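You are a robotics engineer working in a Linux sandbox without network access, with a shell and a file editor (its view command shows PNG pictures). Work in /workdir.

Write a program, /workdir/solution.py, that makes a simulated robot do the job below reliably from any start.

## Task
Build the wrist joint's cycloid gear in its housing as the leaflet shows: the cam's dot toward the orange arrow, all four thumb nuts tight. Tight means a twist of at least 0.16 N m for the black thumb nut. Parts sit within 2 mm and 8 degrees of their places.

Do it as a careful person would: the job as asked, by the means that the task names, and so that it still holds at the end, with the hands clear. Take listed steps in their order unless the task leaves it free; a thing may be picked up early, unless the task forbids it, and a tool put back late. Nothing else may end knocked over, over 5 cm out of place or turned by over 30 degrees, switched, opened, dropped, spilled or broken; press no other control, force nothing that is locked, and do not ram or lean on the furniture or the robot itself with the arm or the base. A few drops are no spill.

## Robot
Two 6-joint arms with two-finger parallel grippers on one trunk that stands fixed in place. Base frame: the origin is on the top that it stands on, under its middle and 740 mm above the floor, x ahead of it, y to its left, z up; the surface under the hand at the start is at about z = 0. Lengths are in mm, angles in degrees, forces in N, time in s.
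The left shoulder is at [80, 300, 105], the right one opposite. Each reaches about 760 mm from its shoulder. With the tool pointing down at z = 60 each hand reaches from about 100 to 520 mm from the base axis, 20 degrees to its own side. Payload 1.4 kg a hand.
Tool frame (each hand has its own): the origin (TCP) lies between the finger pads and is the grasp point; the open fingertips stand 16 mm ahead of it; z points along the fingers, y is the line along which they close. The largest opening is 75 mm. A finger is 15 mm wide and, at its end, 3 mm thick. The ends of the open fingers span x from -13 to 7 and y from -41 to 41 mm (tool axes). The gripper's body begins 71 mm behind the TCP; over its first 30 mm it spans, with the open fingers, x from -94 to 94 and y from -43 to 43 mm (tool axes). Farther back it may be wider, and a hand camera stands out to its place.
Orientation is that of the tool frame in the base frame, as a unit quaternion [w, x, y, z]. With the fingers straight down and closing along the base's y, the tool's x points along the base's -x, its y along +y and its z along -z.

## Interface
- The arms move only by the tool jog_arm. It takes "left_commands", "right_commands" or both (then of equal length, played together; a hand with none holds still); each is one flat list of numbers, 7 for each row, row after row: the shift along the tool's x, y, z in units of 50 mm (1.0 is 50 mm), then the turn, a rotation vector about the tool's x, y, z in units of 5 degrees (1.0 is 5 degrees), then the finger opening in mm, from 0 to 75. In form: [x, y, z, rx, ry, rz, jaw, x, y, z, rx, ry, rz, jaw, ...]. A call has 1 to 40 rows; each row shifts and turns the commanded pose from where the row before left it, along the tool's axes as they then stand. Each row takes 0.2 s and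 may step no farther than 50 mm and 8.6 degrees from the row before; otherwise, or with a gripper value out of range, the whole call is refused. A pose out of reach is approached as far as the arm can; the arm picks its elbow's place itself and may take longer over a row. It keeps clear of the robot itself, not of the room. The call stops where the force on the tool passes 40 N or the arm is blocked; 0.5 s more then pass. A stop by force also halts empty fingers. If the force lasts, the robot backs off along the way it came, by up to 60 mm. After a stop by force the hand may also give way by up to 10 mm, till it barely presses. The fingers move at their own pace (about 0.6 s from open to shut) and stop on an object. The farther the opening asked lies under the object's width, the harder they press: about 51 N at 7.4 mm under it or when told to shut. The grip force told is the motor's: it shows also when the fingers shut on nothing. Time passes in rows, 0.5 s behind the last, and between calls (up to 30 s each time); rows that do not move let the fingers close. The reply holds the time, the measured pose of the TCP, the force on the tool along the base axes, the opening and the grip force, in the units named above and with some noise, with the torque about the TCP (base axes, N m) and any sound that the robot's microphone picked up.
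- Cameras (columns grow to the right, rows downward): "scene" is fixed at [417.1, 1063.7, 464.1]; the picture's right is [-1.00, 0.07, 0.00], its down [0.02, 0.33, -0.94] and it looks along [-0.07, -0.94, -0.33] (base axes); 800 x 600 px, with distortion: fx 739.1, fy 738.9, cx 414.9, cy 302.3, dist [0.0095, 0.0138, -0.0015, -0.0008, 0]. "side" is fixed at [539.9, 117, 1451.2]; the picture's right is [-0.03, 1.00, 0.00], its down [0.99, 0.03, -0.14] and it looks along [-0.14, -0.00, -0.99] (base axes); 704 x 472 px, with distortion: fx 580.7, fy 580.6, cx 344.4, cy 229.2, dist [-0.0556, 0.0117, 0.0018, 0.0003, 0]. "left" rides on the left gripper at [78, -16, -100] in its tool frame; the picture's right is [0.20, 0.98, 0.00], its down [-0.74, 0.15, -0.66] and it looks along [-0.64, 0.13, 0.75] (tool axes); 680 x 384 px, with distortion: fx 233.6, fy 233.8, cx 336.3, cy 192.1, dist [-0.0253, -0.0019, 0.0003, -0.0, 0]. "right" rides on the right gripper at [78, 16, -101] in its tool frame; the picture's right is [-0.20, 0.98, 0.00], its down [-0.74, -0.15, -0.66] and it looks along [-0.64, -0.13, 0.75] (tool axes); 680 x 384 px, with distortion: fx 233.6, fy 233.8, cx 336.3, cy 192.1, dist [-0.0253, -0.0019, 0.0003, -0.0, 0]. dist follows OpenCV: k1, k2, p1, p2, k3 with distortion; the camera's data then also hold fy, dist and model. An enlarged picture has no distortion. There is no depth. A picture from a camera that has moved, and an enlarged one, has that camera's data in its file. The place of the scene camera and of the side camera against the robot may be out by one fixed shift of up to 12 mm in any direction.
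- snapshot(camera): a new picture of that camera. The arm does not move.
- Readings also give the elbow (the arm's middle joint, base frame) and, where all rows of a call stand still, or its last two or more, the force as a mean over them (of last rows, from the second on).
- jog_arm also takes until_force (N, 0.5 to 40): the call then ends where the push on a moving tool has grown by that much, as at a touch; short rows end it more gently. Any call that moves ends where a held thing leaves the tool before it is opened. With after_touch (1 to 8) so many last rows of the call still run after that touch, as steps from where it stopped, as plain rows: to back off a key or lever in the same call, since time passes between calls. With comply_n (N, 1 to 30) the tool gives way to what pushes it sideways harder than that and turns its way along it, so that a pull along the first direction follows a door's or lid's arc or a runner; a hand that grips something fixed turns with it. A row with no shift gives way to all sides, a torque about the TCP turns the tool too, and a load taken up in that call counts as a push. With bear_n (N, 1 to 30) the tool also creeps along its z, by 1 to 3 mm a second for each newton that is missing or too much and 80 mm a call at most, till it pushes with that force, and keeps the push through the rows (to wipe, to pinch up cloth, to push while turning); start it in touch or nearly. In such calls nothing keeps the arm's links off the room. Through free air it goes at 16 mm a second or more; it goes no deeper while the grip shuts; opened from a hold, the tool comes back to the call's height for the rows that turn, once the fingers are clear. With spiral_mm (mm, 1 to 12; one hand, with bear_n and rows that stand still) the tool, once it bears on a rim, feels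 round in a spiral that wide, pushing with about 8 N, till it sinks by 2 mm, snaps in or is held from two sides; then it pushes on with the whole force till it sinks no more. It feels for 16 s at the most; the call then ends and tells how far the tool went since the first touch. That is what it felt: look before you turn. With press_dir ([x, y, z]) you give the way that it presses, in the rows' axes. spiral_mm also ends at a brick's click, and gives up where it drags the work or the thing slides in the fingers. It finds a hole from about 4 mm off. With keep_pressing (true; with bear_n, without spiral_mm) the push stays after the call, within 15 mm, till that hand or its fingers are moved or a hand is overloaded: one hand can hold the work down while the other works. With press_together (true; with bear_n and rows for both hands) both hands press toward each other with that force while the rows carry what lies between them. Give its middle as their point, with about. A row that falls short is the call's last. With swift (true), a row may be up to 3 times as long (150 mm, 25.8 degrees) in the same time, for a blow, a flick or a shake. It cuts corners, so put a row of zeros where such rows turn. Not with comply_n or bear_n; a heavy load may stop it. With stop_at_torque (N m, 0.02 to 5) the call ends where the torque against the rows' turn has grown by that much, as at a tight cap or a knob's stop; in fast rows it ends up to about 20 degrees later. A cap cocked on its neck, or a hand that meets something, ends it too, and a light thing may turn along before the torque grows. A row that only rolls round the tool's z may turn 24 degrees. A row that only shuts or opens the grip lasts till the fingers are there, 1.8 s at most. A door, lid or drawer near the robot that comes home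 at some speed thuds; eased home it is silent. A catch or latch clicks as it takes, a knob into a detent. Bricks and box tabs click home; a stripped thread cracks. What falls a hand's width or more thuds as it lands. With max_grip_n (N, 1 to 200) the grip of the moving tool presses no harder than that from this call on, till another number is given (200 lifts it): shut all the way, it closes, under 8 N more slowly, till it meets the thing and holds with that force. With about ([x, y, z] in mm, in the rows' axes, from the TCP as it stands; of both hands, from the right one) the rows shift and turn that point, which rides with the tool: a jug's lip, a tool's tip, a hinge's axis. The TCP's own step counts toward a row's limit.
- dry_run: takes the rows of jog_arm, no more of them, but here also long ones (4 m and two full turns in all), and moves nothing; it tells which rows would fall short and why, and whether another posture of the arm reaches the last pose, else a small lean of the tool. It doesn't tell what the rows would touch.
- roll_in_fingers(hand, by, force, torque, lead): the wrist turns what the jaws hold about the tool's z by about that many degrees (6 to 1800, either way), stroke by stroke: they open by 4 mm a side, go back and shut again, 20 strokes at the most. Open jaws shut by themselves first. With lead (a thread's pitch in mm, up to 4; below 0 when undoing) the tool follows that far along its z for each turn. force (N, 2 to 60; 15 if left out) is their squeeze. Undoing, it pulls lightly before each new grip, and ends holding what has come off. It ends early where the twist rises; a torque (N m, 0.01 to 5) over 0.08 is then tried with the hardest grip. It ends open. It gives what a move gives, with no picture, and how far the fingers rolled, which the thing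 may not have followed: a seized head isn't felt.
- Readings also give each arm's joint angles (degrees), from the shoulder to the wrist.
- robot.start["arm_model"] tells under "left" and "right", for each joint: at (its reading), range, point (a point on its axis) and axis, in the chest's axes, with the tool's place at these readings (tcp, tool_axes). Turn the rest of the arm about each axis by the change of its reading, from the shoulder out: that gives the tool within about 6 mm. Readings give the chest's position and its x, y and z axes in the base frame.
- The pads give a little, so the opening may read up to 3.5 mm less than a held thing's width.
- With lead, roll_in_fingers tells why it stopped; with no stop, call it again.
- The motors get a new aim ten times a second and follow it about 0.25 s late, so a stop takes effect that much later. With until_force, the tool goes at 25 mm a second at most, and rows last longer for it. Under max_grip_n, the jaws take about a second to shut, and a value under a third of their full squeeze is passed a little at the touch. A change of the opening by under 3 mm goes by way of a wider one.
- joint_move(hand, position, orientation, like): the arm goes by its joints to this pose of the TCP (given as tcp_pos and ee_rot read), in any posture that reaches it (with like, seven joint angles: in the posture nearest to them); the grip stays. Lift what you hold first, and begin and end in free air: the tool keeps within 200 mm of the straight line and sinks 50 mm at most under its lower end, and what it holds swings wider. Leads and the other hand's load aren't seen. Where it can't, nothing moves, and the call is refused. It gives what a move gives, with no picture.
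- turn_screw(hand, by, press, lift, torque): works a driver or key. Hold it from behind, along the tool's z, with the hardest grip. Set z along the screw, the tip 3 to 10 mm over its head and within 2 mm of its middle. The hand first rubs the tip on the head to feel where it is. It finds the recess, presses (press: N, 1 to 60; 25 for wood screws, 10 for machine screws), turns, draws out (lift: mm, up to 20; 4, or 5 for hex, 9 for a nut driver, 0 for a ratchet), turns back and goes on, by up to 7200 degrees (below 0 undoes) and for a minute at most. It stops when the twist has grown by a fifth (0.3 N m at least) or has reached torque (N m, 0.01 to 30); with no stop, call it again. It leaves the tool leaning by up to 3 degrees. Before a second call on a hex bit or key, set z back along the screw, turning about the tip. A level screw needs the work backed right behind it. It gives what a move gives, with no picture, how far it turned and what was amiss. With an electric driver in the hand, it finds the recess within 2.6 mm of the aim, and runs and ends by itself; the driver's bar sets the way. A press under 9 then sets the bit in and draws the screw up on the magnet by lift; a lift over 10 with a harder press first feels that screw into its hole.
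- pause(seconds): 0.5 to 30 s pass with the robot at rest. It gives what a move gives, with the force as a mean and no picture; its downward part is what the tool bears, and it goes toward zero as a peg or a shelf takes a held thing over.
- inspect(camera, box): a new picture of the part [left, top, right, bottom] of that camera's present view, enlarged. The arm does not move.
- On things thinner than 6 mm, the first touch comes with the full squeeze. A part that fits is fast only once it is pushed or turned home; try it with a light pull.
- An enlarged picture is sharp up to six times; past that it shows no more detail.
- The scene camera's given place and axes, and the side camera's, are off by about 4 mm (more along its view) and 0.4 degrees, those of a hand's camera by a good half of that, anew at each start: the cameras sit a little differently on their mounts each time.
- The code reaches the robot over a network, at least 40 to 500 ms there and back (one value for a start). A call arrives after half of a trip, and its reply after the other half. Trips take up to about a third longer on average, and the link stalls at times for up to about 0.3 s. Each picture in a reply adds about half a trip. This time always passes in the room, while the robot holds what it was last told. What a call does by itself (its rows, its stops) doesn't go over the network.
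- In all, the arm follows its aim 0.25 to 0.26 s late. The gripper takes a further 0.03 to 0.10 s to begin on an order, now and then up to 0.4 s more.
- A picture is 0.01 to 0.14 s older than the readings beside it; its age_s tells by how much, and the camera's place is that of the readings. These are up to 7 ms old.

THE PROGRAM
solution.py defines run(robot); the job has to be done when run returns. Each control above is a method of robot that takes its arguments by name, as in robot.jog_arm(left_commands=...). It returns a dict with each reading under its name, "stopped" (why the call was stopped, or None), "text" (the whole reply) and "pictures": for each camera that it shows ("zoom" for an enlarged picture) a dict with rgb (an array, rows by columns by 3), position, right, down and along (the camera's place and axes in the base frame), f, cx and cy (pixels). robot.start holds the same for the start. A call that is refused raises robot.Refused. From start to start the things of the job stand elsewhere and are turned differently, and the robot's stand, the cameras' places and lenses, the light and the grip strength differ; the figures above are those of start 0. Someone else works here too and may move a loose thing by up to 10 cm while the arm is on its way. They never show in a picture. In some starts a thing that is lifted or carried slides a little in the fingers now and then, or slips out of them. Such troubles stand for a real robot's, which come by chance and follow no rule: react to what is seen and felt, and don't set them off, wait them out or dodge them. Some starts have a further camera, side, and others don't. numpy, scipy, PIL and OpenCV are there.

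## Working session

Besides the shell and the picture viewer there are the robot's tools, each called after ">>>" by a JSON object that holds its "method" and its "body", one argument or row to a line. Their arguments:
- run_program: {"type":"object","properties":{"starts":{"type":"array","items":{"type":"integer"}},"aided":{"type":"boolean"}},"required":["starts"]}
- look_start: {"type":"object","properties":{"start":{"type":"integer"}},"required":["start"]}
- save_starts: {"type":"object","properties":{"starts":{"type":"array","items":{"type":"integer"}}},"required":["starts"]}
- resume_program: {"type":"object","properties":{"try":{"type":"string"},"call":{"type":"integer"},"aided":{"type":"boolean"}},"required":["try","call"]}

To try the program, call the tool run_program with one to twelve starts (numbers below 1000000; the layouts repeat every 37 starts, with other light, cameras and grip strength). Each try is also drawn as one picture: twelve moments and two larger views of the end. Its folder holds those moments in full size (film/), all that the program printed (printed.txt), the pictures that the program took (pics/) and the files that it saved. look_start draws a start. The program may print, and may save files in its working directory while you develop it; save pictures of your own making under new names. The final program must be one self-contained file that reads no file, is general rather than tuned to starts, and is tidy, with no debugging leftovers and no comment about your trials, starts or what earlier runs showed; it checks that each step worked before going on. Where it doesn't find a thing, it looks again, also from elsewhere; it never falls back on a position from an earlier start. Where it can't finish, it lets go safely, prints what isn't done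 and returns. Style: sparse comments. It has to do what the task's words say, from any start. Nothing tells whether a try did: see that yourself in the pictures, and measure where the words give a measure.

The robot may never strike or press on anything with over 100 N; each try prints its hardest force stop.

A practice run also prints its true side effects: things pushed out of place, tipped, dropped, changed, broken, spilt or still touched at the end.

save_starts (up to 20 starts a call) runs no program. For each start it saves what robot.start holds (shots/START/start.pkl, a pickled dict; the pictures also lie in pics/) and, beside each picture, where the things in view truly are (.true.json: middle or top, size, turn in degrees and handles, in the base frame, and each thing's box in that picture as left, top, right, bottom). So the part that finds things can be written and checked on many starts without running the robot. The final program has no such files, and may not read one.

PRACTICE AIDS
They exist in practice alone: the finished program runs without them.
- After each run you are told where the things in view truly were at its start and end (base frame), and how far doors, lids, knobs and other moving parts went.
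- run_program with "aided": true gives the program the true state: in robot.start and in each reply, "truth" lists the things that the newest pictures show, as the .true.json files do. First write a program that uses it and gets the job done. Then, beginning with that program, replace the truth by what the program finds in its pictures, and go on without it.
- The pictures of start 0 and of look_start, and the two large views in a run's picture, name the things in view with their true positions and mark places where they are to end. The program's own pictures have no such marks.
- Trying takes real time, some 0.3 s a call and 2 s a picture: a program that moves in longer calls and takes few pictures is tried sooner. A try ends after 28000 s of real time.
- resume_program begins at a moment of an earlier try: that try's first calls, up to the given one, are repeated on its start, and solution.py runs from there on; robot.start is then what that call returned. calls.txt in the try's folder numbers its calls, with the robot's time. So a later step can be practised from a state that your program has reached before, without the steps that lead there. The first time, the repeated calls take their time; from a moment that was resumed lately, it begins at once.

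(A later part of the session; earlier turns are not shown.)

```bash
cd /workdir && cat mod/75_plan.py mod/80_hands.py
```

```text
# ---------------------------------------------------------------- choosing grasps

PITCHES = np.array([-24, -12, 0, 10, 18, 26, 34, 42, 50]) * DEG
ALL_PITCHES = np.arange(-36, 53, 4) * DEG
HOVER = 42.0
SPARE_OPENING = 10.0


def grasp(tip, pitch, turn, offset=0.0):
    """The tool's pose in a level frame under a part, with the lowest corner of the fingertips at the height tip."""
    height = tip + 5 * np.cos(pitch) + 6.5 * abs(np.sin(pitch))
    return spin(2, turn) @ shift(offset, 0, height) @ spin(1, np.pi - pitch) @ shift(-0.5, 0, -11)


def stands(pose):
    return tilt_of(pose) < 30 * DEG


def footing(kind, pose):
    """The frame in which the grasps on a part are given."""
    if stands(pose):
        return pose
    heading = np.arctan2(pose[1, 2], pose[0, 2]) if tilt_of(pose) < 170 * DEG else 0.0
    return upright(*kind.waist(pose)[:2], kind.lowest(pose), heading)


def grasps(kind, pitches=PITCHES, offsets=(0,), tips=None):
    """Rows of grasps that go evenly round a standing part, and how ill each suits for setting it in."""
    count = {DISC: 7, FLANGE: 35}.get(kind, 36)
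    turns = np.arange(count) * 2 * np.pi / count
    # The disc is taken by two of its pins, as its rim has to go between the rollers.
    sides = ((0, DISC_PINS[1, 0]), (np.pi, -DISC_PINS[1, 0])) if kind is DISC else ((0, 0),)
    options, unsuited = [], []
    for (rank, tip), pitch, offset, (first, ahead) in product(enumerate(tips or kind.tips), pitches, offsets, sides):
        options.append(grasp(tip, pitch, first + turns, ahead + offset))
        # With a corner of the cover toward it, the camera still sees two edges of the housing.
        blinded = 2 * np.cos(2 * turns) ** 2 * (kind is COVER)
        unsuited.append(0.8 * rank + abs(offset) + ((pitch / DEG - (20 if kind is COVER else 10)) / 18) ** 2 + blinded)
    return np.array(options), np.array(unsuited)


def makeshift_grasps(kind, pose):
    """Grasps that will do for moving a part about on the table, and how ill each suits for standing it up."""
    if stands(pose):
        options, unsuited = grasps(kind, ALL_PITCHES, (0, -3, 3), (*kind.tips, kind.height - 5.5))
        return options, 0.3 * unsuited
    tip = max(2.5, kind.waist(pose)[2] - kind.lowest(pose) - 7)
    turns = np.arange(0, 360, 180 if tilt_of(pose) < 170 * DEG else 15) * DEG
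    options = np.array([grasp(tip, pitch, turns) for pitch in ALL_PITCHES])
    holds = inv(footing(kind, pose) @ options) @ pose
    left = np.min([tilt_of(grasp(0, pitch, 0) @ holds) for pitch in ALL_PITCHES[1:-1]], 0)
    return options, (left - left.min()) / (3 * DEG)


def backed_off(tools, distance):
    """Tool poses drawn back, halfway between upward and along the fingers."""
    return shift(*np.moveaxis(unit(UP - tools[..., :3, 2]) * distance, -1, 0)) @ tools


def alike(costs, kind):
    """For each grasp, the least cost among those that the part's symmetry makes the same."""
    count = costs.shape[-1]
    folds = kind.folds or count
    return np.tile(costs.reshape(*costs.shape[:-1], folds, count // folds).min(-2), folds)


@dataclass
class Plan:
    cost: float = np.inf
    arm: Arm = None
    thing: Thing = None
    grasp: np.ndarray = None
    direct: bool = False
    spare: float = SPARE_OPENING


def cheapest(*plans):
    return min(plans, key=lambda plan: plan.cost, default=Plan())


class Planner(Scout):
    def effort(self, arm, path, jaw):
        """What it costs to lead the tool along path (stages by poses)."""
        q = arm.joints(path.reshape(len(path), -1, 4, 4), 2.5 * DEG)
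        cost = np.full(q.shape[1], np.inf)
        rows = np.nonzero(~np.isnan(q).any((0, 2)))[0]
        if len(rows):
            rows = rows[self.room.clearance(arm, q[0, rows], jaw, enough=2) > 0.8]
        if len(rows):
            q = q[:, rows]
            gap = np.min([self.room.clearance(arm, stage, jaw, enough=9) for stage in q[1:]], 0)
            spare = np.minimum(q - LOWEST, HIGHEST - q).min((0, 2))
            cost[rows] = (np.where(gap > 1.5, (6 / gap.clip(1.5) - 1).clip(0) * 1.5, np.inf)
                          + (q[0, :, 4] / (35 * DEG)) ** 2 + 0.4 * (q[0, :, 5] / (90 * DEG)) ** 2
                          + (1 - spare / (8 * DEG)).clip(0) + 1.5 * arm.strain(q[0]) ** 2)
        return cost.reshape(path.shape[1:-2])

    def table_effort(self, arm, tools, jaw):
        """The cost of coming down to these poses and leaving them; more where the housing blocks the view."""
        path = np.array([backed_off(tools, distance) for distance in (0, 5, 20, HOVER)])
        back = inv(self.room.housing)
        eyes, tips = (path[-1] @ arm.mount())[..., :3, 3], (tools @ shift(z=14))[..., :3, 3]
        sight = apply(back, np.linspace(tips, eyes, 14)[1:].reshape(-1, 3))
        blind = (distance_to(HOUSING_BULK, sight) < 0).reshape(13, *tools.shape[:-2]).any(0)
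        return self.effort(arm, path, jaw) + 2.5 * blind

    def take_effort(self, thing, options, spare):
        tools, jaw = footing(thing.kind, thing.pose) @ options, thing.kind.width + spare
        if thing.on_table():
            return np.array([self.table_effort(arm, tools, jaw) for arm in self.arms])
        return np.array([self.seat_effort(arm, tools, jaw, HOVER) for arm in self.arms])

    def seat_effort(self, arm, tools, jaw, rise):
        return self.effort(arm, np.array([shift(z=z) @ tools for z in (0, 4, rise / 3, rise * 2 / 3, rise)]), jaw)

    def free_spots(self, arm, thing, count):
        """Places of the table, seen to be bare, where a part may be put down within easy reach."""
        room = self.room
        gaps = np.full(len(self.cells), 45.0)
        solids = [f[:2] for f in room.fixtures()] + [(t.kind.shape, t.pose) for t in room.loose() if t is not thing]
        for shape, pose in solids:
            gaps = np.minimum(gaps, distance_to(shape, apply(inv(pose), self.cells + 3 * UP)) - thing.kind.radius)
        beside = distance_to(HOUSING_BULK, apply(inv(room.housing), self.cells + 3 * UP)) - thing.kind.radius
        gaps = np.minimum(gaps, beside - 25)
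        home = min(self.arms, key=lambda other: norm(other.foot - room.housing[:3, 3]))
        score = gaps / 12 - norm(self.cells - thing.middle(), axis=1) / 250
        score -= ((norm(self.cells - home.foot, axis=1) - 330) / 150) ** 2
        score -= ((norm(self.cells - arm.foot, axis=1) - 400) / 220) ** 2
        score[~self.bare | (gaps < 10) | (self.cells[:, 0] < 60)] = -np.inf
        spots = []
        while len(spots) < count and np.isfinite(score.max()):
            spots.append(self.cells[score.argmax()])
            score[norm(self.cells - spots[-1], axis=1) < 70] = -np.inf
        return spots

    def best_of(self, thing, options, costs, direct=False, spare=SPARE_OPENING):
        arm, row, column = np.unravel_index(costs.argmin(), costs.shape)
        return Plan(costs.min(), self.arms[arm], thing, options[row, column], direct, spare)

    def plan_move(self, thing):
        """The best way to take a part up so as to put it down elsewhere on the table."""
        plan = Plan()
        if stands(thing.pose):
            options, unsuited = grasps(thing.kind)
            plan = self.best_of(thing, options, self.take_effort(thing, options, SPARE_OPENING) + 0.2 * unsuited)
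        options, unsuited = makeshift_grasps(thing.kind, thing.pose)
        for spare, extra in ((SPARE_OPENING, 1), (6, 4)):
            if plan.cost > extra + 5:
                costs = self.take_effort(thing, options, spare) + unsuited + extra
                plan = cheapest(plan, self.best_of(thing, options, costs, spare=spare))
        return plan

    def plan(self, thing, seat):
        """The best way to bring a part to its seat: at once, or by way of another place on the table."""
        kind = thing.kind
        options, unsuited = grasps(kind)
        target = self.room.housing @ kind.seats[seat]
        fit = np.array([self.seat_effort(arm, target @ options, kind.width + 5, hover_height(kind, seat))
                        + (norm(arm.foot - target[:3, 3]) / 450) ** 3 for arm in self.arms])
        fit = alike(fit, kind) + unsuited
        plan, detour = Plan(), fit.min() + 3.5 + 3 * thing.moves
        if stands(thing.pose):
            plan = self.best_of(thing, options, self.take_effort(thing, options, SPARE_OPENING) + fit, True)
        if plan.cost > detour:
            move = self.plan_move(thing)
            move.cost += detour
            plan = cheapest(plan, move)
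        return plan


def hover_height(kind, seat):
    """How far over its seat a part is clear of all that stands on the housing."""
    return (BEARING.mouth if kind in (BEARING, COVER, NUT) else STUD_TOP) + 9 - kind.seats[seat][2, 3]


# ---------------------------------------------------------------- taking up and putting down

def turned_like(pose, model, kind):
    """Of the poses that a part's symmetry makes the same, the one turned most like the model."""
    if kind in (ROLLER, BEARING) and pose[:3, 2] @ model[:3, 2] < 0:
        pose = pose @ shift(z=kind.height) @ spin(0, np.pi)
    turn = yaw_of(inv(pose) @ model)
    return pose @ spin(2, turn - wrap(turn, 2 * np.pi / kind.folds) if kind.folds else turn)


class Handler(Planner):
    def sight(self, arm, thing, tool):
        """Comes to a pose over a part and measures it; None if it is no longer where it was."""
        kind, room = thing.kind, self.room
        points = cage(thing.pose, kind.radius * 0.65, kind.height)
        self.go(arm, self.vantage(arm, tool, points, room.screens(arm, thing, near=points[0]), 0.9))
        self.notice(arm)
        if thing not in room.things:
            return None
        pose = self.measure(arm, thing)
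        if pose is None:
            self.lose(thing)
            return None
        moved = step_of(inv(footing(kind, thing.pose)) @ footing(kind, pose))
        log("sight", kind.name, arm.name, "q", arm.q / DEG, "moved", moved / [DEG, DEG, DEG, 1, 1, 1], "lag", (arm.aimed() - arm.q) / DEG)  #dev
        thing.pose = shift(z=-kind.lowest(pose) * thing.on_table()) @ pose
        if norm(moved[3:5]) + 50 * norm(moved[:3]) > 14:
            return None
        if abs(arm.aimed() - arm.joints(tool)).max() > DEG:
            self.go(arm, arm.joints(tool), 10.0)
        return pose

    def measure(self, arm, thing):
        """The pose in which a loose part shows from here, on the table or astray on the housing; None if not there."""
        kind = thing.kind
        if thing.on_table():
            pose = self.identify(arm, [kind], thing.middle(), 12, thing)[1]
            if pose is None:
                return None
            floor = kind.lowest(pose)
            return turned_like(shift(z=np.clip(floor, -4, 4) - floor) @ pose, thing.pose, kind)
        others = self.room.screens(arm, thing)
        picture = arm.zoom(cage(thing.pose, kind.radius + 9, kind.height))
        guesses = scan(picture, kind.shape, tilted(thing.pose, 6 * DEG), 6, others, size=130)[:5]
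        fit = best_fit(picture, kind.shape, guesses, [0.1, 0.1, 0.1, 2, 2, 2], 1.5, others, thing.pose)
        log("  astray", kind.name, fit.quality, fit.count, show("astray", picture, (kind.shape, fit.pose, others)))  #dev
        return turned_like(fit.pose, thing.pose, kind) if fit.quality > 0.6 else None

    def pick(self, plan):
        """Takes up a part; False if things do not stand as the plan took them to."""
        arm, thing, kind = plan.arm, plan.thing, plan.thing.kind
        on_table = thing.on_table()

        def above(tool, distance):
            return backed_off(tool, distance) if on_table else shift(z=distance) @ tool

        arm.jaw = kind.width + plan.spare
        pose = self.sight(arm, thing, above(footing(kind, thing.pose) @ plan.grasp, HOVER))
        if pose is None:
            return False
        goal = footing(kind, pose) @ plan.grasp
        on_map = arm.joints(footing(kind, thing.pose) @ plan.grasp)
        if np.isnan(arm.joints(goal) + on_map).any() or self.room.clearance(arm, on_map, arm.jaw) < 0:
            return False
        arm.steer(above(goal, 16))
        if plan.spare < SPARE_OPENING or arm.strain(on_map) > 0.3:
            for distance in (16, 3):
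                arm.settle(above(goal, distance), 1.0)
                seen = self.measure(arm, thing)
                if seen is not None and norm(step_of(inv(pose) @ seen)[:3]) < 15 * DEG:
                    log("  again", (seen - pose)[:3, 3])  #dev
                    pose, goal = seen, footing(kind, seen) @ plan.grasp
                arm.nudge(above(goal, 3))
        else:
            arm.steer(above(goal, 3))
        arm.settle(goal)
        log("  at", (inv(goal) @ arm.tool())[:3, 3], "lag", (arm.aimed() - arm.q) / DEG)  #dev
        arm.grip(kind.width - 8)
        log("  width", arm.width, (inv(goal) @ arm.tool())[:3, 3])  #dev
        if not arm.holds(kind):
            arm.grip(kind.width + plan.spare)
            arm.steer(above(goal, HOVER))
            return False
        arm.load, arm.hold = thing, inv(arm.tool()) @ pose
        arm.hold = arm.first_hold = shift(y=-kind.waist(arm.hold)[1]) @ arm.hold
        arm.steer(above(goal, 20))
        arm.nudge(above(goal, HOVER))
        self.study_hold(arm)
        return True

    def study_hold(self, arm):
        """Measures how the part sits in the fingers."""
        kind, expected = arm.load.kind, arm.held_pose()
        if not arm.holds(kind):
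            raise Trouble(f"the {kind.name} has left the fingers")
        picture = arm.zoom(cage(expected, kind.radius + 5, kind.height))
        closing = np.outer(arm.hold[1, :3], arm.hold[1, :3])
        pivot = apply(inv(arm.hold), [0, 0, 11])
        lever = np.block([[np.eye(3), np.zeros((3, 3))], [np.cross(pivot, np.eye(3)).T, np.eye(3)]])

        def doubt(size):
            turns = (0.3 * DEG) ** 2 * np.eye(3) + (size * DEG) ** 2 * (closing + np.diag([0, 0, 1.5]))
            shifts = size ** 2 * (np.eye(3) - closing) + 0.4 ** 2 * closing
            return lever @ block_diag(turns, shifts) @ lever.T

        others = self.room.screens(arm, arm.load, near=expected[:3, 3])
        guesses = scan(picture, kind.shape, [expected], 2.5, others, size=160) + [(0, expected)]
        fit = best_fit(picture, kind.shape, guesses, doubt(1.2), 1.0, others, arm.tool() @ arm.first_hold)
        if fit.count < 35:
            return
        if fit.quality < 0.8:
            about = arm.tool() @ shift(z=11)
            poses = [about @ spin(1, tilt * DEG) @ inv(about) @ expected @ spin(2, yaw * DEG)
                     for tilt in range(-30, 31, 5) for yaw in ((0, -6, 6) if kind.folds else (0,))]
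            guesses = scan(picture, kind.shape, poses, 9, others, size=120)[:6]
            other = best_fit(picture, kind.shape, guesses, doubt(5), 2.0, others)
            if other.quality > max(0.7, fit.quality + 0.08):
                fit, arm.first_hold = other, inv(arm.tool()) @ other.pose
                log("  SLID", step_of(inv(expected) @ other.pose) / [DEG, DEG, DEG, 1, 1, 1])  #dev
        log("  hold", kind.name, fit.quality, fit.count, (inv(arm.tool()) @ fit.pose - arm.first_hold)[:3, 3], step_of(inv(arm.tool() @ arm.first_hold) @ fit.pose)[:3] / DEG, show("hold", picture, (kind.shape, fit.pose, others)))  #dev
        if fit.quality > 0.6:
            arm.hold = inv(arm.tool()) @ fit.pose

    def let_go(self, arm, pose, spare):
        thing = arm.load
        thing.pose, arm.load = pose, None
        arm.grip(thing.kind.width + spare)

    def put_down(self, arm):
        """Puts the held part on a free place of the table, as upright as the arm can."""
        thing, kind = arm.load, arm.load.kind
        self.notice(arm)
        tilts = np.arange(-180, 180, 4) * DEG
        tools = inv(arm.hold) @ spin(1, tilts)
        fine = (tools[:, 2, 2] < -0.6) & (abs(tools[:, 2, 1]) < 0.3)
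        tilts, tools = tilts[fine], tools[fine]
        middles = (tools @ arm.hold @ shift(z=kind.height / 2))[:, :3, 3]
        tools = shift(-middles[:, 0], -middles[:, 1], -kind.lowest(tools @ arm.hold)) @ tools
        drops = (2.5 - np.min([(tools @ shift(x, 0, 16))[:, 2, 3] for x in (-5.5, 7)], 0)).clip(0)
        tools = np.array([[shift(*spot) @ upright(0, 0, drops, heading * DEG) @ tools for heading in range(0, 360, 20)]
                          for spot in self.free_spots(arm, thing, 6)])
        if tools.size == 0:
            raise Trouble(f"there is no room for the {kind.name}")
        costs = self.table_effort(arm, tools, kind.width + SPARE_OPENING) + drops / 2 + abs(tilts) / (3 * DEG)
        costs += 0.4 * np.arange(len(tools))[:, None, None]
        if not np.isfinite(costs.min()):
            raise Trouble(f"there is no way to put the {kind.name} down")
        goal = tools[np.unravel_index(costs.argmin(), costs.shape)]
        planned = goal @ arm.hold
        self.go(arm, arm.joints(backed_off(goal, HOVER)))
        self.study_hold(arm)
        goal = shift(z=max(0, -kind.lowest(goal @ arm.hold))) @ goal
        arm.steer(backed_off(goal, 12))
        arm.nudge(shift(z=-2) @ goal, 4)
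        log("  put", kind.name, planned[:3, 3], tilt_of(planned) / DEG, "off", (arm.tool() - goal)[:3, 3])  #dev
        tilt = min((0, *kind.lies), key=lambda rest: abs(rest * DEG - tilt_of(planned)))
        rest = kind.resting(kind.middle(planned), tilt * DEG, np.arctan2(planned[1, 2], planned[0, 2]))
        self.let_go(arm, rest @ spin(2, yaw_of(inv(rest) @ planned)), SPARE_OPENING)
        thing.moves += 1
        arm.steer(backed_off(goal, HOVER))

    def plan_pull(self, thing):
        """An arm, a pose for its shut fingers on a part beyond grasp, and the shift that brings the part nearer."""
        kind, room = thing.kind, self.room
        arm = min(self.arms, key=lambda other: norm(other.foot - thing.middle()))
        out = np.arctan2(*(thing.middle() - arm.foot)[1::-1])
        top = (2, apply(thing.pose, kind.shape.samples[:, :3])[:, 2].max())
        ahead, height = {DISC: (-24, 10), FLANGE: (-22, 7), BEARING: (-13, 10), COVER: (-48, 8)}.get(kind, top)
        tools = np.array([spin(2, out + heading * DEG) @ spin(1, np.pi - pitch * DEG) @ spin(2, roll * DEG)
                          for heading in (-8, 0, 8) for pitch in range(40, 72, 4) for roll in range(-90, 91, 15)])
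        corners = np.array([(tools @ shift(x, y, 16))[:, :3, 3] for x in (-5.5, 7) for y in (-3, 3)])
        touching = (corners[..., 2] < corners[..., 2].min(0) + 1.0)[..., None]
        spot = np.r_[thing.middle()[:2] + polar(ahead, out), height]
        tools = shift(*(spot - (corners * touching).sum(0) / touching.sum(0)).T) @ tools
        costs = self.effort(arm, np.array([shift(z=z) @ tools for z in (2, 7, 20, HOVER)]), 0)
        best = (np.inf, arm, None, None)
        room.things.remove(thing)
        for aside in (0, -25, 25, -50, 50):
            pull = np.r_[polar(-55.0, out + aside * DEG), 0]
            way = np.linspace(0, pull, 6)[1:] + np.r_[thing.middle()[:2], 3]
            solids = [f[:2] for f in room.fixtures()] + [(t.kind.shape, t.pose) for t in room.things]
            if all(distance_to(shape, apply(inv(pose), way)).min() > kind.radius + 2 for shape, pose in solids):
                path = np.array([shift(*pull * part - 2 * UP) @ tools for part in (0, 0.5, 1)])
                total = costs + self.effort(arm, path, 0) + abs(aside) / 15
                best = min(best, (total.min(), arm, tools[total.argmin()], pull), key=lambda option: option[0])
        room.things.append(thing)
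        return best[1:] if np.isfinite(best[0]) else None

    def pull_near(self, thing, arm, tool, pull):
        """Presses a fingertip on a part and slides it over the table."""
        arm.jaw, before = 30.0, thing.middle()
        pose = self.sight(arm, thing, shift(z=HOVER) @ tool)
        if pose is None:
            return
        tool = shift(*thing.kind.middle(pose) - before) @ tool
        arm.grip(0)
        arm.nudge(shift(z=10) @ tool)
        arm.settle(shift(z=3) @ tool, 1.0, (0, 0, 16))
        path = arm.joints(np.array([shift(*pull * part - 5 * UP) @ tool for part in np.linspace(0, 1, 6)]))
        if np.isnan(path).any():
            raise Trouble(f"the {thing.kind.name} is out of reach")
        path += arm.aimed() - arm.q
        arm.move(path[:1], 4)
        log("  press", (arm.tool() - tool)[:3, 3], arm.force)  #dev
        arm.move(path[1:], 6)
        log("  pulled", (arm.tool() - tool)[:3, 3], arm.force, pull)  #dev
        thing.pose = shift(*(arm.tool() - tool)[:2, 3]) @ thing.pose
        arm.nudge(shift(z=HOVER) @ arm.tool())
```

```bash
cd /workdir && cat mod/85_fitting.py mod/90_job.py
```

```text
# ---------------------------------------------------------------- setting parts in

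# Where to aim beside the seat on each try: toward the camera and across, in units of the part's leeway.
TRIALS = [(0, 0), (0, 0), (1, 0), (-1, 0), (0, 1), (0, -1), (1.8, 0), (-1.8, 0), (1, 1), (-1, -1), (1, -1), (-1, 1)]
TIGHT = 0.24
STROKE_STEP = 8 * DEG


class Fitter(Handler):
    def look_at_housing(self, arm, guess, doubt=1.0):
        """Where the housing shows from here; that takes up what the calibration leaves."""
        closed = bool(self.room.built(COVER))
        shape = CLOSED_HOUSING if closed else HOUSING
        others = [(t.kind.shape, t.pose) for t in self.room.built() if t.kind is NUT or not closed]
        if arm.load:
            others.append((arm.load.kind.shape, arm.held_pose()))
        picture = arm.zoom(cage(guess @ shift(z=-12), 80, 62))
        guesses = scan(picture, shape, [guess], 5 * doubt, others, size=200) + [(0, guess)]
        fit = best_fit(picture, shape, guesses, np.array([0.008, 0.008, 0.008, 2, 2, 2]) * doubt, 1.5, others, guess)
        log("  look", fit.quality, fit.count, step_of(inv(guess) @ fit.pose) / [DEG, DEG, DEG, 1, 1, 1], show("look", picture, (shape, fit.pose, others)))  #dev
        return fit.pose if fit.quality > 0.55 and fit.count > 30 else guess

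    def press_home(self, arm, seated, level):
        """Lowers the held part with a light push; tells how far it stays up."""
        lag = arm.aimed() - arm.q
        while True:
            depth = max(level - 12, -4.5)
            path = arm.joints(seated @ shift(z=[(level + depth) / 2, depth]) @ inv(arm.hold)) + lag
            if np.isnan(path).any():
                raise Trouble(f"the {arm.name} arm cannot reach the seat")
            arm.move(path, 6)
            log("    push", depth, step_of(inv(seated) @ arm.held_pose()) / [DEG, DEG, DEG, 1, 1, 1], arm.force)  #dev
            before, level = level, (inv(seated) @ arm.held_pose())[2, 3]
            if before - level < 2 or (level < 1.8 and depth < -4):
                return level

    def set_in(self, arm, seat):
        """Lines the held part up over its seat by eye and pushes it home; False if it is badly held for that."""
        kind, room = arm.load.kind, self.room
        folds, rise = kind.folds or 36, hover_height(kind, seat)
        places = kind.seats[seat] @ spin(2, np.arange(folds) * 2 * np.pi / folds)
        costs = self.seat_effort(arm, room.housing @ places @ inv(arm.hold), kind.width + 5, rise)
        if not np.isfinite(costs.min()):
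            return False
        place = places[costs.argmin()]
        gate = kind.mouth + 2.5 - place[2, 3]
        hover = shift(z=rise) @ room.housing @ place @ inv(arm.hold)
        self.go(arm, self.vantage(arm, hover, apply(room.housing, HOUSING.samples[::3, :3]), [], 0.35))
        log("set", kind.name, seat, arm.name, "q", arm.q / DEG, "cost", costs.min(), "aside", (arm.tool() - hover)[:3, 3])  #dev
        self.study_hold(arm)
        housing = first_seen = self.look_at_housing(arm, room.housing)
        if norm((arm.tool() - hover)[:2, 3]) > 15:
            self.go(arm, arm.joints(hover), 8.0)
        toward = inv(room.housing @ place) @ arm.camera()
        toward = spin(2, np.arctan2(toward[1, 3], toward[0, 3]))
        for trial in TRIALS:
            aside = shift(*apply(toward, [1.1 * trial[0], 1.1 * trial[1], 0]))
            for look in range(5):
                miss = step_of(inv(housing @ place @ aside) @ arm.held_pose())
                log("  miss", miss / [DEG, DEG, DEG, 1, 1, 1], "lag", (arm.aimed() - arm.q) / DEG)  #dev
                if miss[5] < gate + 3 and norm(miss[3:5]) + abs(miss[2]) * kind.radius * bool(kind.folds) < 0.7 + 0.2 * look:
                    break
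                goal = housing @ place @ aside @ shift(z=gate + 6 * (miss[5] > gate + 16)) @ inv(arm.hold)
                if np.isnan(arm.joints(goal)).any():
                    return False
                if miss[5] > gate + 10:
                    arm.nudge(shift(z=3) @ goal)
                arm.settle(goal, 0.6, arm.hold[:3, 3])
                self.study_hold(arm)
                housing = self.look_at_housing(arm, first_seen, 0.35 if kind is COVER else 0.7)
            if self.press_home(arm, housing @ place @ aside, gate) < 2.5:
                log("SEATED", kind.name, TRIALS.index(trial), (inv(housing @ place) @ arm.held_pose())[:3, 3])  #dev
                self.release(arm, seat, housing, place)
                return True
            log("STUCK", kind.name, trial)  #dev
            arm.nudge(housing @ place @ shift(z=gate + 4) @ inv(arm.hold))
            self.study_hold(arm)
            housing = self.look_at_housing(arm, first_seen, 0.35 if kind is COVER else 0.7)
        return False

    def release(self, arm, seat, housing, place):
        """Lets go of a part in its seat, and looks whether it stays there as it should."""
        thing, kind, room = arm.load, arm.load.kind, self.room
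        tool = housing @ place @ inv(arm.hold)
        self.let_go(arm, room.housing @ place, 7)
        thing.seat = seat
        arm.steer(shift(z=min(hover_height(kind, seat), 20)) @ tool)
        arm.steer(shift(z=max(hover_height(kind, seat), 35)) @ tool)
        if kind is COVER:
            miss = inv(housing) @ self.look_at_housing(arm, housing, 2.0)
        else:
            miss = self.misfit(arm, thing, self.look_at_housing(arm, housing))
        log("SITS", kind.name, None if miss is None else step_of(miss) / [DEG, DEG, DEG, 1, 1, 1])  #dev
        if miss is None:
            self.lose(thing)
        elif norm(miss[:3, 3]) > 2.3 or tilt_of(miss) > 4 * DEG:
            thing.seat, thing.pose = None, thing.pose @ miss

    def misfit(self, arm, thing, housing):
        """How a built-in part stands against its pose on the map; None if it does not show."""
        kind, seen = thing.kind, housing @ inv(self.room.housing)
        others = [(HOUSING, housing)] + [(t.kind.shape, seen @ t.pose) for t in self.room.built() if t is not thing]
        expected = seen @ thing.pose
        picture = arm.zoom(cage(expected @ shift(z=-5), kind.radius + 4, kind.height + 14))
        guesses = [(0, expected @ shift(z=z)) for z in (0, -2, 2, 4, 7, 11, 15)]
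        fit = best_fit(picture, kind.shape, guesses, [0.02, 0.02, 0.1, 0.6, 0.6, 5], 1.2, others, expected)
        log("  misfit", kind.name, fit.quality, fit.count, show("sits", picture, (kind.shape, fit.pose, others)))  #dev
        return inv(expected) @ fit.pose if fit.quality > 0.55 else None

    # ---- the thumb nuts

    def widest_stroke(self, thing):
        """The arm and the row of grasps, in clockwise order, that turn a nut farthest in one go."""
        turns, best = -STROKE_STEP * np.arange(90), (0.0, None, None)
        for arm, pitch in product(self.arms, (4, 11, 18, 26, 34)):
            options = grasp(NUT.tips[0], pitch * DEG, turns)
            q = arm.joints(np.array([thing.pose @ shift(z=z) @ options for z in (0, -9, 25)]), 4 * DEG)
            fine = ~np.isnan(q).any((0, 2))
            if fine.any():
                fine[fine] = self.room.clearance(arm, q[0, fine], NUT.width + SPARE_OPENING, enough=4) > 2
            first = 0
            for k in range(len(turns)):
                if not fine[k] or (k > first and abs(q[0, k] - q[0, k - 1]).max() > 3 * STROKE_STEP):
                    first = k + 1
                    continue
                score = (k - first) * (1 - 0.005 * abs(pitch - 11)) * (1 - norm(arm.foot - thing.middle()) / 2000)
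                best = max(best, (score, arm, options[first:k + 1]), key=lambda option: option[0])
        if best[0] < 2:
            raise Trouble("a thumb nut cannot be turned")
        return best[1:]

    def tighten(self, thing):
        """Runs a nut down its stud, stroke by stroke, till it bears on the cover and takes the twist."""
        room, (arm, options) = self.room, self.widest_stroke(thing)
        log("tighten", thing.seat, arm.name, len(options))  #dev
        opening, housing = NUT.width + SPARE_OPENING, room.housing
        arm.jaw = opening
        self.go(arm, arm.joints(shift(z=25) @ thing.pose @ options[0]))
        twisted = False
        for _ in range(int(14 * 2 * np.pi / STROKE_STEP / len(options))):
            housing = self.look_at_housing(arm, housing)
            miss = self.misfit(arm, thing, housing)
            if miss is None:
                raise Trouble("a thumb nut does not show on its stud")
            thing.pose = thing.pose @ shift(z=miss[2, 3])
            level = thing.pose[2, 3] - PLATE_HEIGHT - NUT_SEAT
            log("NUT", level, miss[:2, 3], twisted)  #dev
            pose = housing @ inv(room.housing) @ thing.pose
            if twisted and level < 1.2:
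                thing.tight = True
                arm.steer(shift(z=35) @ arm.tool())
                return
            arm.steer(pose @ options[0])
            arm.settle(pose @ options[0], 1.0)
            arm.grip(NUT.width - 8)
            done, twisted = self.stroke(arm, pose, options, level)
            arm.jaw = opening
            back = arm.joints(pose @ shift(z=1) @ options[[done, done] + list(range(done, -1, -1))])
            arm.play(back[~np.isnan(back[:, 0])])
        raise Trouble("a thumb nut does not come tight")

    def stroke(self, arm, pose, options, level):
        """Turns the gripped nut, slowly where it may meet the cover; tells how far, and whether it came tight."""
        path = arm.joints(pose @ shift(z=-3) @ options)
        if np.isnan(path).any() or not arm.holds(NUT):
            raise Trouble("a thumb nut is not gripped")
        free = int((level - 0.8) / THREAD_PITCH * 2 * np.pi / STROKE_STEP)
        done = 0
        while done < len(path) - 1:
            last = min(max(free, done + 2), len(path) - 1)
            arm.play(path[done + 1:last + 1])
            done = last
            log("    turn", done, arm.torque, arm.width, (inv(pose @ options[done]) @ arm.tool())[:3, 3], (arm.aimed() - arm.q) / DEG)  #dev
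            if arm.torque[2] > TIGHT:
                return done, True
        return done, False


# ---------------------------------------------------------------- the job

class Builder(Fitter):
    def handle(self, plan, seat):
        if self.pick(plan) and not (plan.direct and self.set_in(plan.arm, seat)):
            self.lift(plan.arm)
            self.put_down(plan.arm)

    def work_on(self, kind, seat):
        """Takes one step toward filling a seat."""
        room = self.room
        self.survey(lambda: room.loose(kind), 10)
        if not room.loose(kind):
            self.dismissed = []
            raise Trouble(f"no {kind.name} is to be seen")
        plan = Plan()
        things = sorted(room.loose(kind), key=lambda t: (t.on_table(), norm(t.middle() - room.housing[:3, 3])))
        for thing in things:
            plan = cheapest(plan, self.plan(thing, seat))
            if plan.cost < 12 or (np.isfinite(plan.cost) and not thing.on_table()):
                break
        log("PLAN", kind.name, seat, plan.cost, plan.direct, plan.spare)  #dev
        if np.isfinite(plan.cost):
            return self.handle(plan, seat)
        for thing in things:
            if min(norm(arm.foot - thing.middle()) for arm in self.arms) > 600:
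                pull = self.plan_pull(thing)
                if pull:
                    return self.pull_near(thing, *pull)
            for other in room.loose():
                if other is not thing and norm(other.middle() - thing.middle()) < other.kind.radius + 75:
                    plan = cheapest(plan, self.plan_move(other))
        if not np.isfinite(plan.cost):
            raise Trouble(f"no {kind.name} can be got at")
        self.handle(plan, seat)

    def clear_nuts_from_housing(self):
        """Moves away the nuts that could hardly be got at once the cover is on."""
        room = self.room
        self.survey(lambda: len(room.loose(NUT)) >= len(NUT.seats), 6)
        for thing in room.loose(NUT):
            if thing in room.things and norm(thing.middle() - room.housing[:3, 3]) < 190:
                room.things.append(Thing(COVER, room.housing @ COVER.seats[0], 0))
                later = self.plan_move(thing).cost
                room.things.pop()
                plan = self.plan_move(thing)
                if later > plan.cost + 3:
                    self.handle(plan, None)

    def lift(self, arm):
        """Raises the hand till it, and what it holds, is clear of things nearby."""
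        for rise in (40, 25, 12):
            if self.room.clearance(arm, arm.q, max(arm.jaw, arm.width), arm.cargo())[0] > 8:
                return
            if not np.isnan(arm.joints(shift(z=rise) @ arm.tool())).any():
                arm.nudge(shift(z=rise) @ arm.tool())

    def recover(self):
        """Gets both hands empty and into free air."""
        for arm in self.arms:
            if arm.load:
                arm.grip(arm.jaw)
                if not arm.holds(arm.load.kind):
                    thing, arm.load = arm.load, None
                    thing.pose = arm.tool() @ arm.hold
                    self.lose(thing)
            elif arm.width > arm.jaw + 2:
                arm.grip(arm.width + SPARE_OPENING)
            self.lift(arm)
            if arm.load:
                self.put_down(arm)

    def attempt(self, step):
        """Clears up after any earlier mishap and runs a step; tells whether it went through."""
        try:
            self.recover()
            step()
            return True
        except Trouble as trouble:
            print(f"Mishap: {trouble}.")
            log("TROUBLE", trouble)  #dev
            return False

    def persist(self, step, done, tries):
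        for _ in range(tries):
            if done():
                return
            self.attempt(step)
        if not done():
            raise Trouble("it did not work in several tries")

    def fill(self, kind):
        for seat in range(len(kind.seats)):
            self.persist(lambda: self.work_on(kind, seat), lambda: any(t.seat == seat for t in self.room.built(kind)), 14)

    def build(self):
        self.survey(lambda: not self.missing(), 14)
        _save(self, "survey")  #dev
        for kind in KINDS:
            if kind is COVER:
                self.attempt(self.clear_nuts_from_housing)
            self.fill(kind)
            _save(self, kind.name.split()[-1])  #dev
        for nut in self.room.built(NUT):
            self.persist(lambda: self.tighten(nut), lambda: nut.tight, 4)

    def stand_back(self):
        for arm in self.arms:
            self.go(arm, arm.rest)

    def undone(self):
        left = [f"{len(kind.seats) - len(self.room.built(kind))} x {kind.name} not set in"
                for kind in KINDS if len(self.room.built(kind)) < len(kind.seats)]
        loose = len(NUT.seats) - sum(nut.tight for nut in self.room.built(NUT))
        return left + [f"{loose} x thumb nut not tight"] * bool(loose)


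def run(robot):
    builder = Builder(robot)
    try:
        builder.set_up()
        builder.build()
    except Trouble as trouble:
        print(f"Stopping: {trouble}.")
    any(builder.attempt(builder.stand_back) for _ in range(3))
    print("Not done: " + ", ".join(builder.undone()) + "." if builder.undone() else "The gear is built.")
```

```bash
cd /workdir && cat mod/20_vision.py
```

```text
# ---------------------------------------------------------------- pictures and edge fitting

class Picture:
    def __init__(self, data):
        self.rgb = np.ascontiguousarray(data["rgb"])
        self.height, self.width = self.rgb.shape[:2]
        u, _, v = np.linalg.svd(np.array([data["right"], data["down"], data["along"]], float).T)
        self.told = shift(*data["position"])
        self.told[:3, :3] = u @ v
        self.place = self.told
        self.f = float(data["f"])
        self.K = np.array([[self.f, 0, data["cx"]], [0, data.get("fy") or self.f, data["cy"]], [0, 0, 1.0]])
        self.dist = np.zeros(5) if data.get("dist") is None else np.array(data["dist"], float)
        self.hand = None
        self.cache = {}

    def pixels(self, points):
        """Where points given in the camera's frame show."""
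        points = np.asarray(points, float)
        depth = np.maximum(points[..., 2], 1e-3)
        x, y = points[..., 0] / depth, points[..., 1] / depth
        k1, k2, p1, p2 = self.dist[:4]
        r = np.minimum(x * x + y * y, 4.0)
        gain = 1 + k1 * r + k2 * r * r
        x, y = x * gain + 2 * p1 * x * y + p2 * (r + 2 * x * x), y * gain + p1 * (r + 2 * y * y) + 2 * p2 * x * y
        return np.stack([x, y], -1) * self.K.diagonal()[:2] + self.K[:2, 2]

    def project(self, points):
        return self.pixels(apply(inv(self.place), points))

    def rays(self, uv):
        flat = cv2.undistortPoints(np.asarray(uv, float).reshape(-1, 1, 2), self.K, self.dist).reshape(-1, 2)
        return unit(np.c_[flat, np.ones(len(flat))]) @ self.place[:3, :3].T

    def on_level(self, uv, z):
        rays = self.rays(uv)
        return self.place[:3, 3] + rays * ((z - self.place[2, 3]) / np.minimum(rays[:, 2], -1e-3))[:, None]

    def inside(self, uv, border=3):
        return ((uv >= border) & (uv <= np.array([self.width, self.height]) - 1 - border)).all(-1)

    def tones(self):
        """The picture with its dark tones lifted, so that black parts show their edges."""
        if "tones" not in self.cache:
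            self.cache["tones"] = 90 * np.log(cv2.GaussianBlur(self.rgb.astype("f"), (0, 0), 0.8) + 20)
        return self.cache["tones"]

    def edge_maps(self, scale):
        """How clearly an edge of each of twelve directions passes each pixel of the shrunk picture."""
        if scale not in self.cache:
            small = cv2.resize(self.tones(), None, fx=scale, fy=scale, interpolation=cv2.INTER_AREA)
            gx, gy = cv2.Sobel(small, -1, 1, 0) / 8, cv2.Sobel(small, -1, 0, 1) / 8
            across = [norm(gx * np.cos(a) + gy * np.sin(a), axis=2) for a in np.arange(12) * np.pi / 12]
            clear = [np.maximum(across[k] - 1.5 * across[k - 6], 0) for k in range(12)]
            self.cache[scale] = [cv2.GaussianBlur((c / (c + 4)).astype("f"), (0, 0), 0.7) for c in clear]
        return self.cache[scale]


def behind_posts(points, eye, posts):
    """Which points upright cylinders (x, y, radius, bottom, top) hide from the eye."""
    posts = np.asarray(posts, float).reshape(-1, 1, 5)
    ray = eye - points
    rise = np.where(abs(ray[:, 2]) < 1e-6, 1e-6, ray[:, 2])
    ends = np.clip([(posts[..., 3] + 0.1 - points[:, 2]) / rise, (posts[..., 4] - 0.1 - points[:, 2]) / rise], 0, 1)
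    first, last = ends.min(0), ends.max(0)
    offset = points[:, :2] - posts[..., :2]
    t = np.clip(-(offset * ray[:, :2]).sum(-1) / ((ray[:, :2] ** 2).sum(-1) + 1e-9), first, last)
    return ((last > first) & (norm(offset + t[..., None] * ray[:, :2], axis=-1) < posts[..., 2] - 0.25)).any(0)


def behind_block(points, eye, planes):
    """Which points a convex block (rows of outward normal and offset) hides from the eye."""
    height = points @ planes[:, :3].T + planes[:, 3]
    rate = (eye - points) @ planes[:, :3].T
    t = -height / np.where(abs(rate) < 1e-9, 1e-9, rate)
    enter = np.where(rate < 0, t, 0).max(1).clip(0)
    leave = np.where(rate >= 0, t, 1).min(1).clip(None, 1)
    return enter < leave


def box_planes(low, high):
    return np.r_[np.c_[np.eye(3), -np.array(high)], np.c_[-np.eye(3), np.array(low)]]


class Shape:
    """The edges that a thing shows, and the solids with which it hides what lies behind."""

    def __init__(self):
        self.samples = np.zeros((0, 9))
        self.walls, self.posts, self.blocks = [], [], []

    def curve(self, points, tangents, facing=0.0):
        """Edge samples; with facing they count only where the eye lies to that side of them."""
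        rows = np.c_[points, unit(tangents), np.broadcast_to(facing, points.shape)]
        self.samples = np.r_[self.samples, rows]

    def line(self, a, b, spacing=3.0, facing=0.0):
        a, b = np.array(a, float), np.array(b, float)
        count = max(3, int(norm(b - a) / spacing))
        self.curve(a + (b - a) * (np.arange(count)[:, None] + 0.5) / count, np.tile(b - a, (count, 1)), facing)

    def circle(self, radius, z, centre=(0, 0), side=0, span=np.pi):
        """A level circle: all of it, the half near the eye (side 1) or the far half (side -1)."""
        count = int(np.clip(radius * span * 1.2, 10, 48))
        angle = ((np.arange(count) + 0.5) / count * 2 - 1) * span
        out = np.c_[polar(1.0, angle), np.zeros(count)]
        self.curve(out * radius + [*centre, z], np.cross(UP, out), out * side)

    def post(self, radius, bottom, top, centre=(0, 0), outline=True):
        self.posts.append((*centre, radius, bottom, top))
        if outline:
            self.walls.append(self.posts[-1])

    def plate(self, half, bottom, top):
        self.blocks.append(box_planes([0.3 - half, 0.3 - half, bottom + 0.1], [half - 0.3, half - 0.3, top - 0.1]))
        for k in range(4):
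            turn = spin(2, k * np.pi / 2)
            for z, side in ((top, -1), (bottom, 1)):
                self.line(*apply(turn, [[half, 4 - half, z], [half, half - 4, z]]), 4.0, side * turn[:3, 0])

    def add(self, other, z):
        """Takes in another shape, raised by z."""
        self.samples = np.r_[self.samples, other.samples + z * np.eye(9)[2]]
        self.walls += [(x, y, radius, bottom + z, top + z) for x, y, radius, bottom, top in other.walls]
        self.posts += [(x, y, radius, bottom + z, top + z) for x, y, radius, bottom, top in other.posts]
        self.blocks += [planes @ shift(z=-z) for planes in other.blocks]
        return self

    def hides(self, points, eye):
        hidden = behind_posts(points, eye, self.posts) if self.posts else np.zeros(len(points), bool)
        for planes in self.blocks:
            hidden |= behind_block(points, eye, planes)
        return hidden

    def edges(self, eye):
        rows = self.samples[((eye - self.samples[:, :3]) * self.samples[:, 6:]).sum(1) >= 0]
        points, tangents = [rows[:, :3]], [rows[:, 3:6]]
        for x, y, radius, bottom, top in self.walls:
            toward = eye[:2] - (x, y)
            half = np.arccos(min(1.0, radius / (norm(toward) + 1e-9)))
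            z = np.linspace(bottom, top, int(np.clip((top - bottom) / 1.8, 3, 8)) + 2)[1:-1]
            for spot in polar(radius, np.arctan2(toward[1], toward[0]) + np.array([half, -half])) + (x, y):
                points.append(np.c_[np.tile(spot, (len(z), 1)), z])
                tangents.append(np.tile(UP, (len(z), 1)))
        points, tangents = np.vstack(points), np.vstack(tangents)
        shown = ~self.hides(points, eye)
        return points[shown], tangents[shown]


@dataclass
class Fit:
    pose: np.ndarray
    quality: float = 0.0
    count: int = 0
    information: np.ndarray = None


def unhidden(picture, points, others):
    """Which points (room frame) show in the picture, given the hand and other (shape, pose) pairs."""
    shown = picture.inside(picture.project(points)) & (apply(inv(picture.place), points)[:, 2] > 20)
    if picture.hand:
        others = [*others, (picture.hand[0], picture.place @ picture.hand[1])]
    for shape, pose in others:
        if shown.any():
            back = inv(pose)
            shown[shown] = ~shape.hides(apply(back, points[shown]), apply(back, picture.place[:3, 3]))
    return shown


def outline(picture, shape, pose, others=()):
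    """The visible edge samples of a shape: its points, their pixels and the edges' normals there."""
    seen = inv(picture.place) @ pose
    points, tangents = shape.edges(inv(seen)[:3, 3])
    shown = unhidden(picture, apply(pose, points), others)
    points, tangents = points[shown], tangents[shown]
    uv = picture.pixels(apply(seen, points))
    along = unit(picture.pixels(apply(seen, points + 0.1 * tangents)) - uv)
    return points, uv, np.c_[-along[:, 1], along[:, 0]]


def nearest_edges(picture, uv, normals, reach):
    """How far along each normal the likeliest edge lies, and how strong it is."""
    pitch = max(0.5, reach / 16)
    steps = np.arange(-np.ceil(reach / pitch) - 2, np.ceil(reach / pitch) + 3) * pitch
    strips = []
    for aside in (-1.5, 0, 1.5):
        spots = (uv + aside * normals[:, ::-1] * (1, -1))[:, None] + steps[:, None] * normals[:, None]
        strips.append(cv2.remap(picture.tones(), spots.astype("f"), None, cv2.INTER_CUBIC,
                                borderMode=cv2.BORDER_REPLICATE))
    profile = sum(strips) / 3
    slope = norm(profile[:, 2:] - profile[:, :-2], axis=2) / (2 * pitch)
    crosswise = norm(strips[2] - strips[0], axis=2)[:, 2:-2] / 3
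    before, middle, after, steps = slope[:, :-2], slope[:, 1:-1], slope[:, 2:], steps[2:-2]
    peaks = np.where((middle >= before) & (middle > after) & (middle > 1.6 * crosswise), middle, 0)
    best = (np.sqrt(peaks) * np.exp(-(steps / reach) ** 2)).argmax(1)
    a, b, c, strength = (v[np.arange(len(uv)), best] for v in (before, middle, after, peaks))
    return steps[best] + pitch * np.clip(0.5 * (a - c) / np.minimum(a - 2 * b + c, -1e-6), -1, 1), strength


def refine(pictures, shape, pose, spread, reach, others=(), expected=None):
    """Fits a shape's pose to the edges within reach; spread is the doubt about the expected pose."""
    expected = pose if expected is None else expected
    prior = np.diag(1 / np.square(spread)) if np.ndim(spread) == 1 else np.linalg.inv(spread)
    fit = Fit(pose, information=np.zeros((6, 6)))
    for width in np.r_[np.geomspace(max(reach, 0.7), 0.5, 5), 0.5]:
        rows, total = [], 0
        for picture in pictures:
            points, uv, normals = outline(picture, shape, fit.pose, others)
            if len(points) == 0:
                continue
            seen = inv(picture.place) @ fit.pose
            C = apply(seen, points)
            pixel = np.median(C[:, 2]) / picture.f
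            gap, strength = nearest_edges(picture, uv, normals, max(2.0, width / pixel))
            pull = np.c_[normals, -(normals * C[:, :2]).sum(1) / C[:, 2]] @ seen[:3, :3]
            pull *= (pixel * picture.f / C[:, 2])[:, None]
            rows.append(np.c_[np.cross(points, pull), pull, gap * pixel, np.clip(strength / 3, 0, 1) ** 2,
                              np.full(len(gap), np.hypot(0.5 * pixel, 0.1))][strength > 0.7])
            total += len(points)
        if sum(map(len, rows)) < 8:
            return Fit(fit.pose, count=total, information=np.zeros((6, 6)))
        rows = np.vstack(rows)
        J, gap, trust, noise = rows[:, :6], rows[:, 6], rows[:, 7], rows[:, 8]
        drift, step = step_of(inv(expected) @ fit.pose), np.zeros(6)
        for _ in range(4):
            weight = trust / (2 * noise) ** 2 / (1 + ((gap - J @ step) / np.maximum(noise, width / 4)) ** 2)
            information = J.T @ (J * weight[:, None])
            step = np.linalg.solve(information + prior, J.T @ (weight * gap) - prior @ drift)
        fit = Fit(fit.pose @ motion(step), (abs(gap - J @ step) < 2 * noise).sum() / total, total, information)
    return fit


def scan(picture, shape, poses, span, others=(), size=90.0, keep=1):
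    """Slides each guess up to span across the view; gives the poses whose edges match best."""
    found = []
    scale = None
    for pose in poses:
        _, uv, normals = outline(picture, shape, pose, others)
        if len(uv) < 12:
            continue
        centre = apply(inv(picture.place), pose[:3, 3])
        if scale is None:
            scale = min(1.0, round(size / max(np.ptp(uv, axis=0).max(), 1.0), 1) + 0.05)
            pad = int(np.clip(span * picture.f / centre[2] * scale, 2, 120))
            maps = [np.pad(m, pad + 2, constant_values=0.1) for m in picture.edge_maps(scale)]
        cells = np.rint((uv + 0.5) * scale - 0.5).astype(int) + 2
        bins = np.rint(np.arctan2(normals[:, 1], normals[:, 0]) / np.pi * 12).astype(int) % 12
        score = sum(maps[b][v:v + 2 * pad + 1, u:u + 2 * pad + 1] for b, (u, v) in zip(bins, cells)) / (len(uv) + 10)
        for _ in range(keep):
            v, u = np.unravel_index(score.argmax(), score.shape)
            middle = uv.mean(0)
            a, b = picture.rays([middle, middle + (np.array([u, v]) - pad) / scale])
            found.append((float(score[v, u]), shift(*(b - a) * norm(centre)) @ pose))
            score[max(v - 3, 0):v + 4, max(u - 3, 0):u + 4] = 0
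    return sorted(found, key=lambda item: -item[0])
```

```bash
cd /workdir && ls runs/016_start7 | grep -v ov_ | head -30; grep -n "STATE" runs/016_start7/log.txt; grep -n "tighten\|NUT\|TROUBLE\|  !" runs/016_start7/log.txt | awk 'NR<50' | cut -c1-200; cat /tmp/mv.py; cat dev/x_lib.py
```

```text
bearing.state
calls.txt
cam.state
cover.state
disc.state
film
film.png
flange.state
log.txt
nut.state
pics
printed.txt
rec.pkl
roller.state
solution.py
survey.state
111: 190.7  114 STATE survey
150: 238.7  120 STATE cam
496: 564.6  180 STATE roller
581: 646.3  194 STATE disc
630: 689.5  202 STATE flange
664: 722.6  206 STATE bearing
702: 762.6  213 STATE cover
918: 971.5  253 STATE nut
503: 580.1  184   ! right hand out of reach, approached as far as the arm can: row 3 (row 3: the arm would meet the robot's body; short by 7.0 mm and 0.0 degrees)
505: 581.0  184 TROUBLE the right arm was stopped: out of reach
919: 971.5  253 tighten 2 right 21
922: 976.5  253 NUT 6.94 [-1.04  0.05] False
929: 991.9  254 NUT 5.74 [-0.95  0.03] False
937:1008.0  255 NUT 5.5 [-0.92  0.2 ] False
943:1022.1  255 NUT 4.83 [-0.84  0.21] False
949:1036.4  256 NUT 4.51 [-0.86  0.15] False
956:1051.7  257 NUT 4.0 [-0.79  0.07] False
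963:1067.8  258 NUT 4.0 [-0.5   0.48] False
970:1083.5  259 NUT 3.16 [-0.8   0.22] False
976:1098.4  260 NUT 2.84 [-0.86  0.07] False
982:1112.6  260 NUT 2.32 [-0.98  0.23] False
989:1128.2  261 NUT 2.06 [-0.86 -0.04] False
996:1143.5  262 NUT 1.44 [-0.84  0.14] False
1003:1159.1  263 NUT 1.05 [-0.96  0.08] False
1016:1179.5  264 NUT 0.74 [-0.79 -0.01] False
1031:1200.1  264 NUT 0.47 [-0.76 -0.05] True
1033:1203.0  264 tighten 0 right 20
1036:1204.8  265 NUT 7.03 [-0.74 -0.09] False
1043:1220.5  266 NUT 6.57 [-0.55 -0.43] False
1050:1235.7  267 NUT 6.36 [-0.74 -0.61] False
1057:1250.7  267 NUT 5.59 [-0.46 -0.68] False
1065:1267.1  268 NUT 5.22 [-0.32 -0.99] False
1072:1282.4  268 NUT 4.98 [-0.62 -0.54] False
1079:1297.8  269 NUT 4.49 [-0.48 -0.49] False
1086:1312.7  270 NUT 4.29 [-0.65 -0.67] False
1093:1327.7  271 NUT 3.85 [-0.59 -0.59] False
1100:1342.8  271 NUT 3.34 [-0.58 -0.52] False
1108:1358.8  272 NUT 2.87 [-0.47 -0.46] False
1115:1373.6  273 NUT 1.91 [-0.25 -0.45] False
1122:1388.6  274 NUT 2.04 [-0.52 -0.48] False
1130:1404.3  275 NUT 1.62 [-0.49 -0.53] False
1137:1419.3  275 NUT 1.19 [-0.72 -0.62] False
1145:1434.6  276 NUT 1.07 [-0.6  -0.58] True
1147:1437.7  277 tighten 3 right 29
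1150:1440.4  277 NUT 7.5 [-0.1  -0.04] False
1157:1459.3  278 NUT 5.81 [-0.42  0.03] False
1164:1477.6  279 NUT 4.6 [-0.44  0.3 ] False
1171:1496.0  280 NUT 4.25 [-0.75  0.24] False
1177:1514.3  280 NUT 3.64 [-0.48  0.19] False
1184:1533.4  281 NUT 3.0 [-0.54  0.12] False
1191:1552.1  282 NUT 2.41 [-0.65  0.21] False
1198:1571.3  282 NUT 1.85 [-0.55  0.17] False
1205:1589.7  284 NUT 1.18 [-0.51  0.15] False
1218:1613.5  284 NUT 0.41 [-0.71  0.26] False
1238:1641.6  285 NUT 0.22 [-0.65  0.24] False
1247:1653.3  286 NUT -0.25 [-0.65  0.17] True
1249:1656.3  286 tighten 1 right 29
import sys; sys.path.insert(0,'/workdir/dev')
from dv import *
D=np.pi/180; np.set_printoptions(precision=1)
for r in recs(sys.argv[1]):
    if r['what']=='move' and float(sys.argv[2])<=r['t']<=float(sys.argv[3]): print(r['t'],r['arm'][0],len(r['path']),'q',r['q']/D,'lag',(r['path'][-1]-r['q'])/D,'F',r['force'],r['load'],round(r['jaw'],1),r['width'])
def _load(robot,path):
    d,arms,room,things=_p.load(open(path,'rb')); s=Builder.__new__(Builder); s.__dict__.update(d); s.arms=[]
    for a in arms:
        arm=Arm.__new__(Arm); arm.__dict__.update(a); arm.robot=robot; s.arms.append(arm)
        arm.lens=Picture(robot.snapshot(camera=arm.name)['pictures'][arm.name])
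    s.room=Room(s.arms); s.room.__dict__.update(room)
    s.room.things=[Thing(next(k for k in KINDS if k.name==n),p,seat) for n,p,seat in things]
    return s
```

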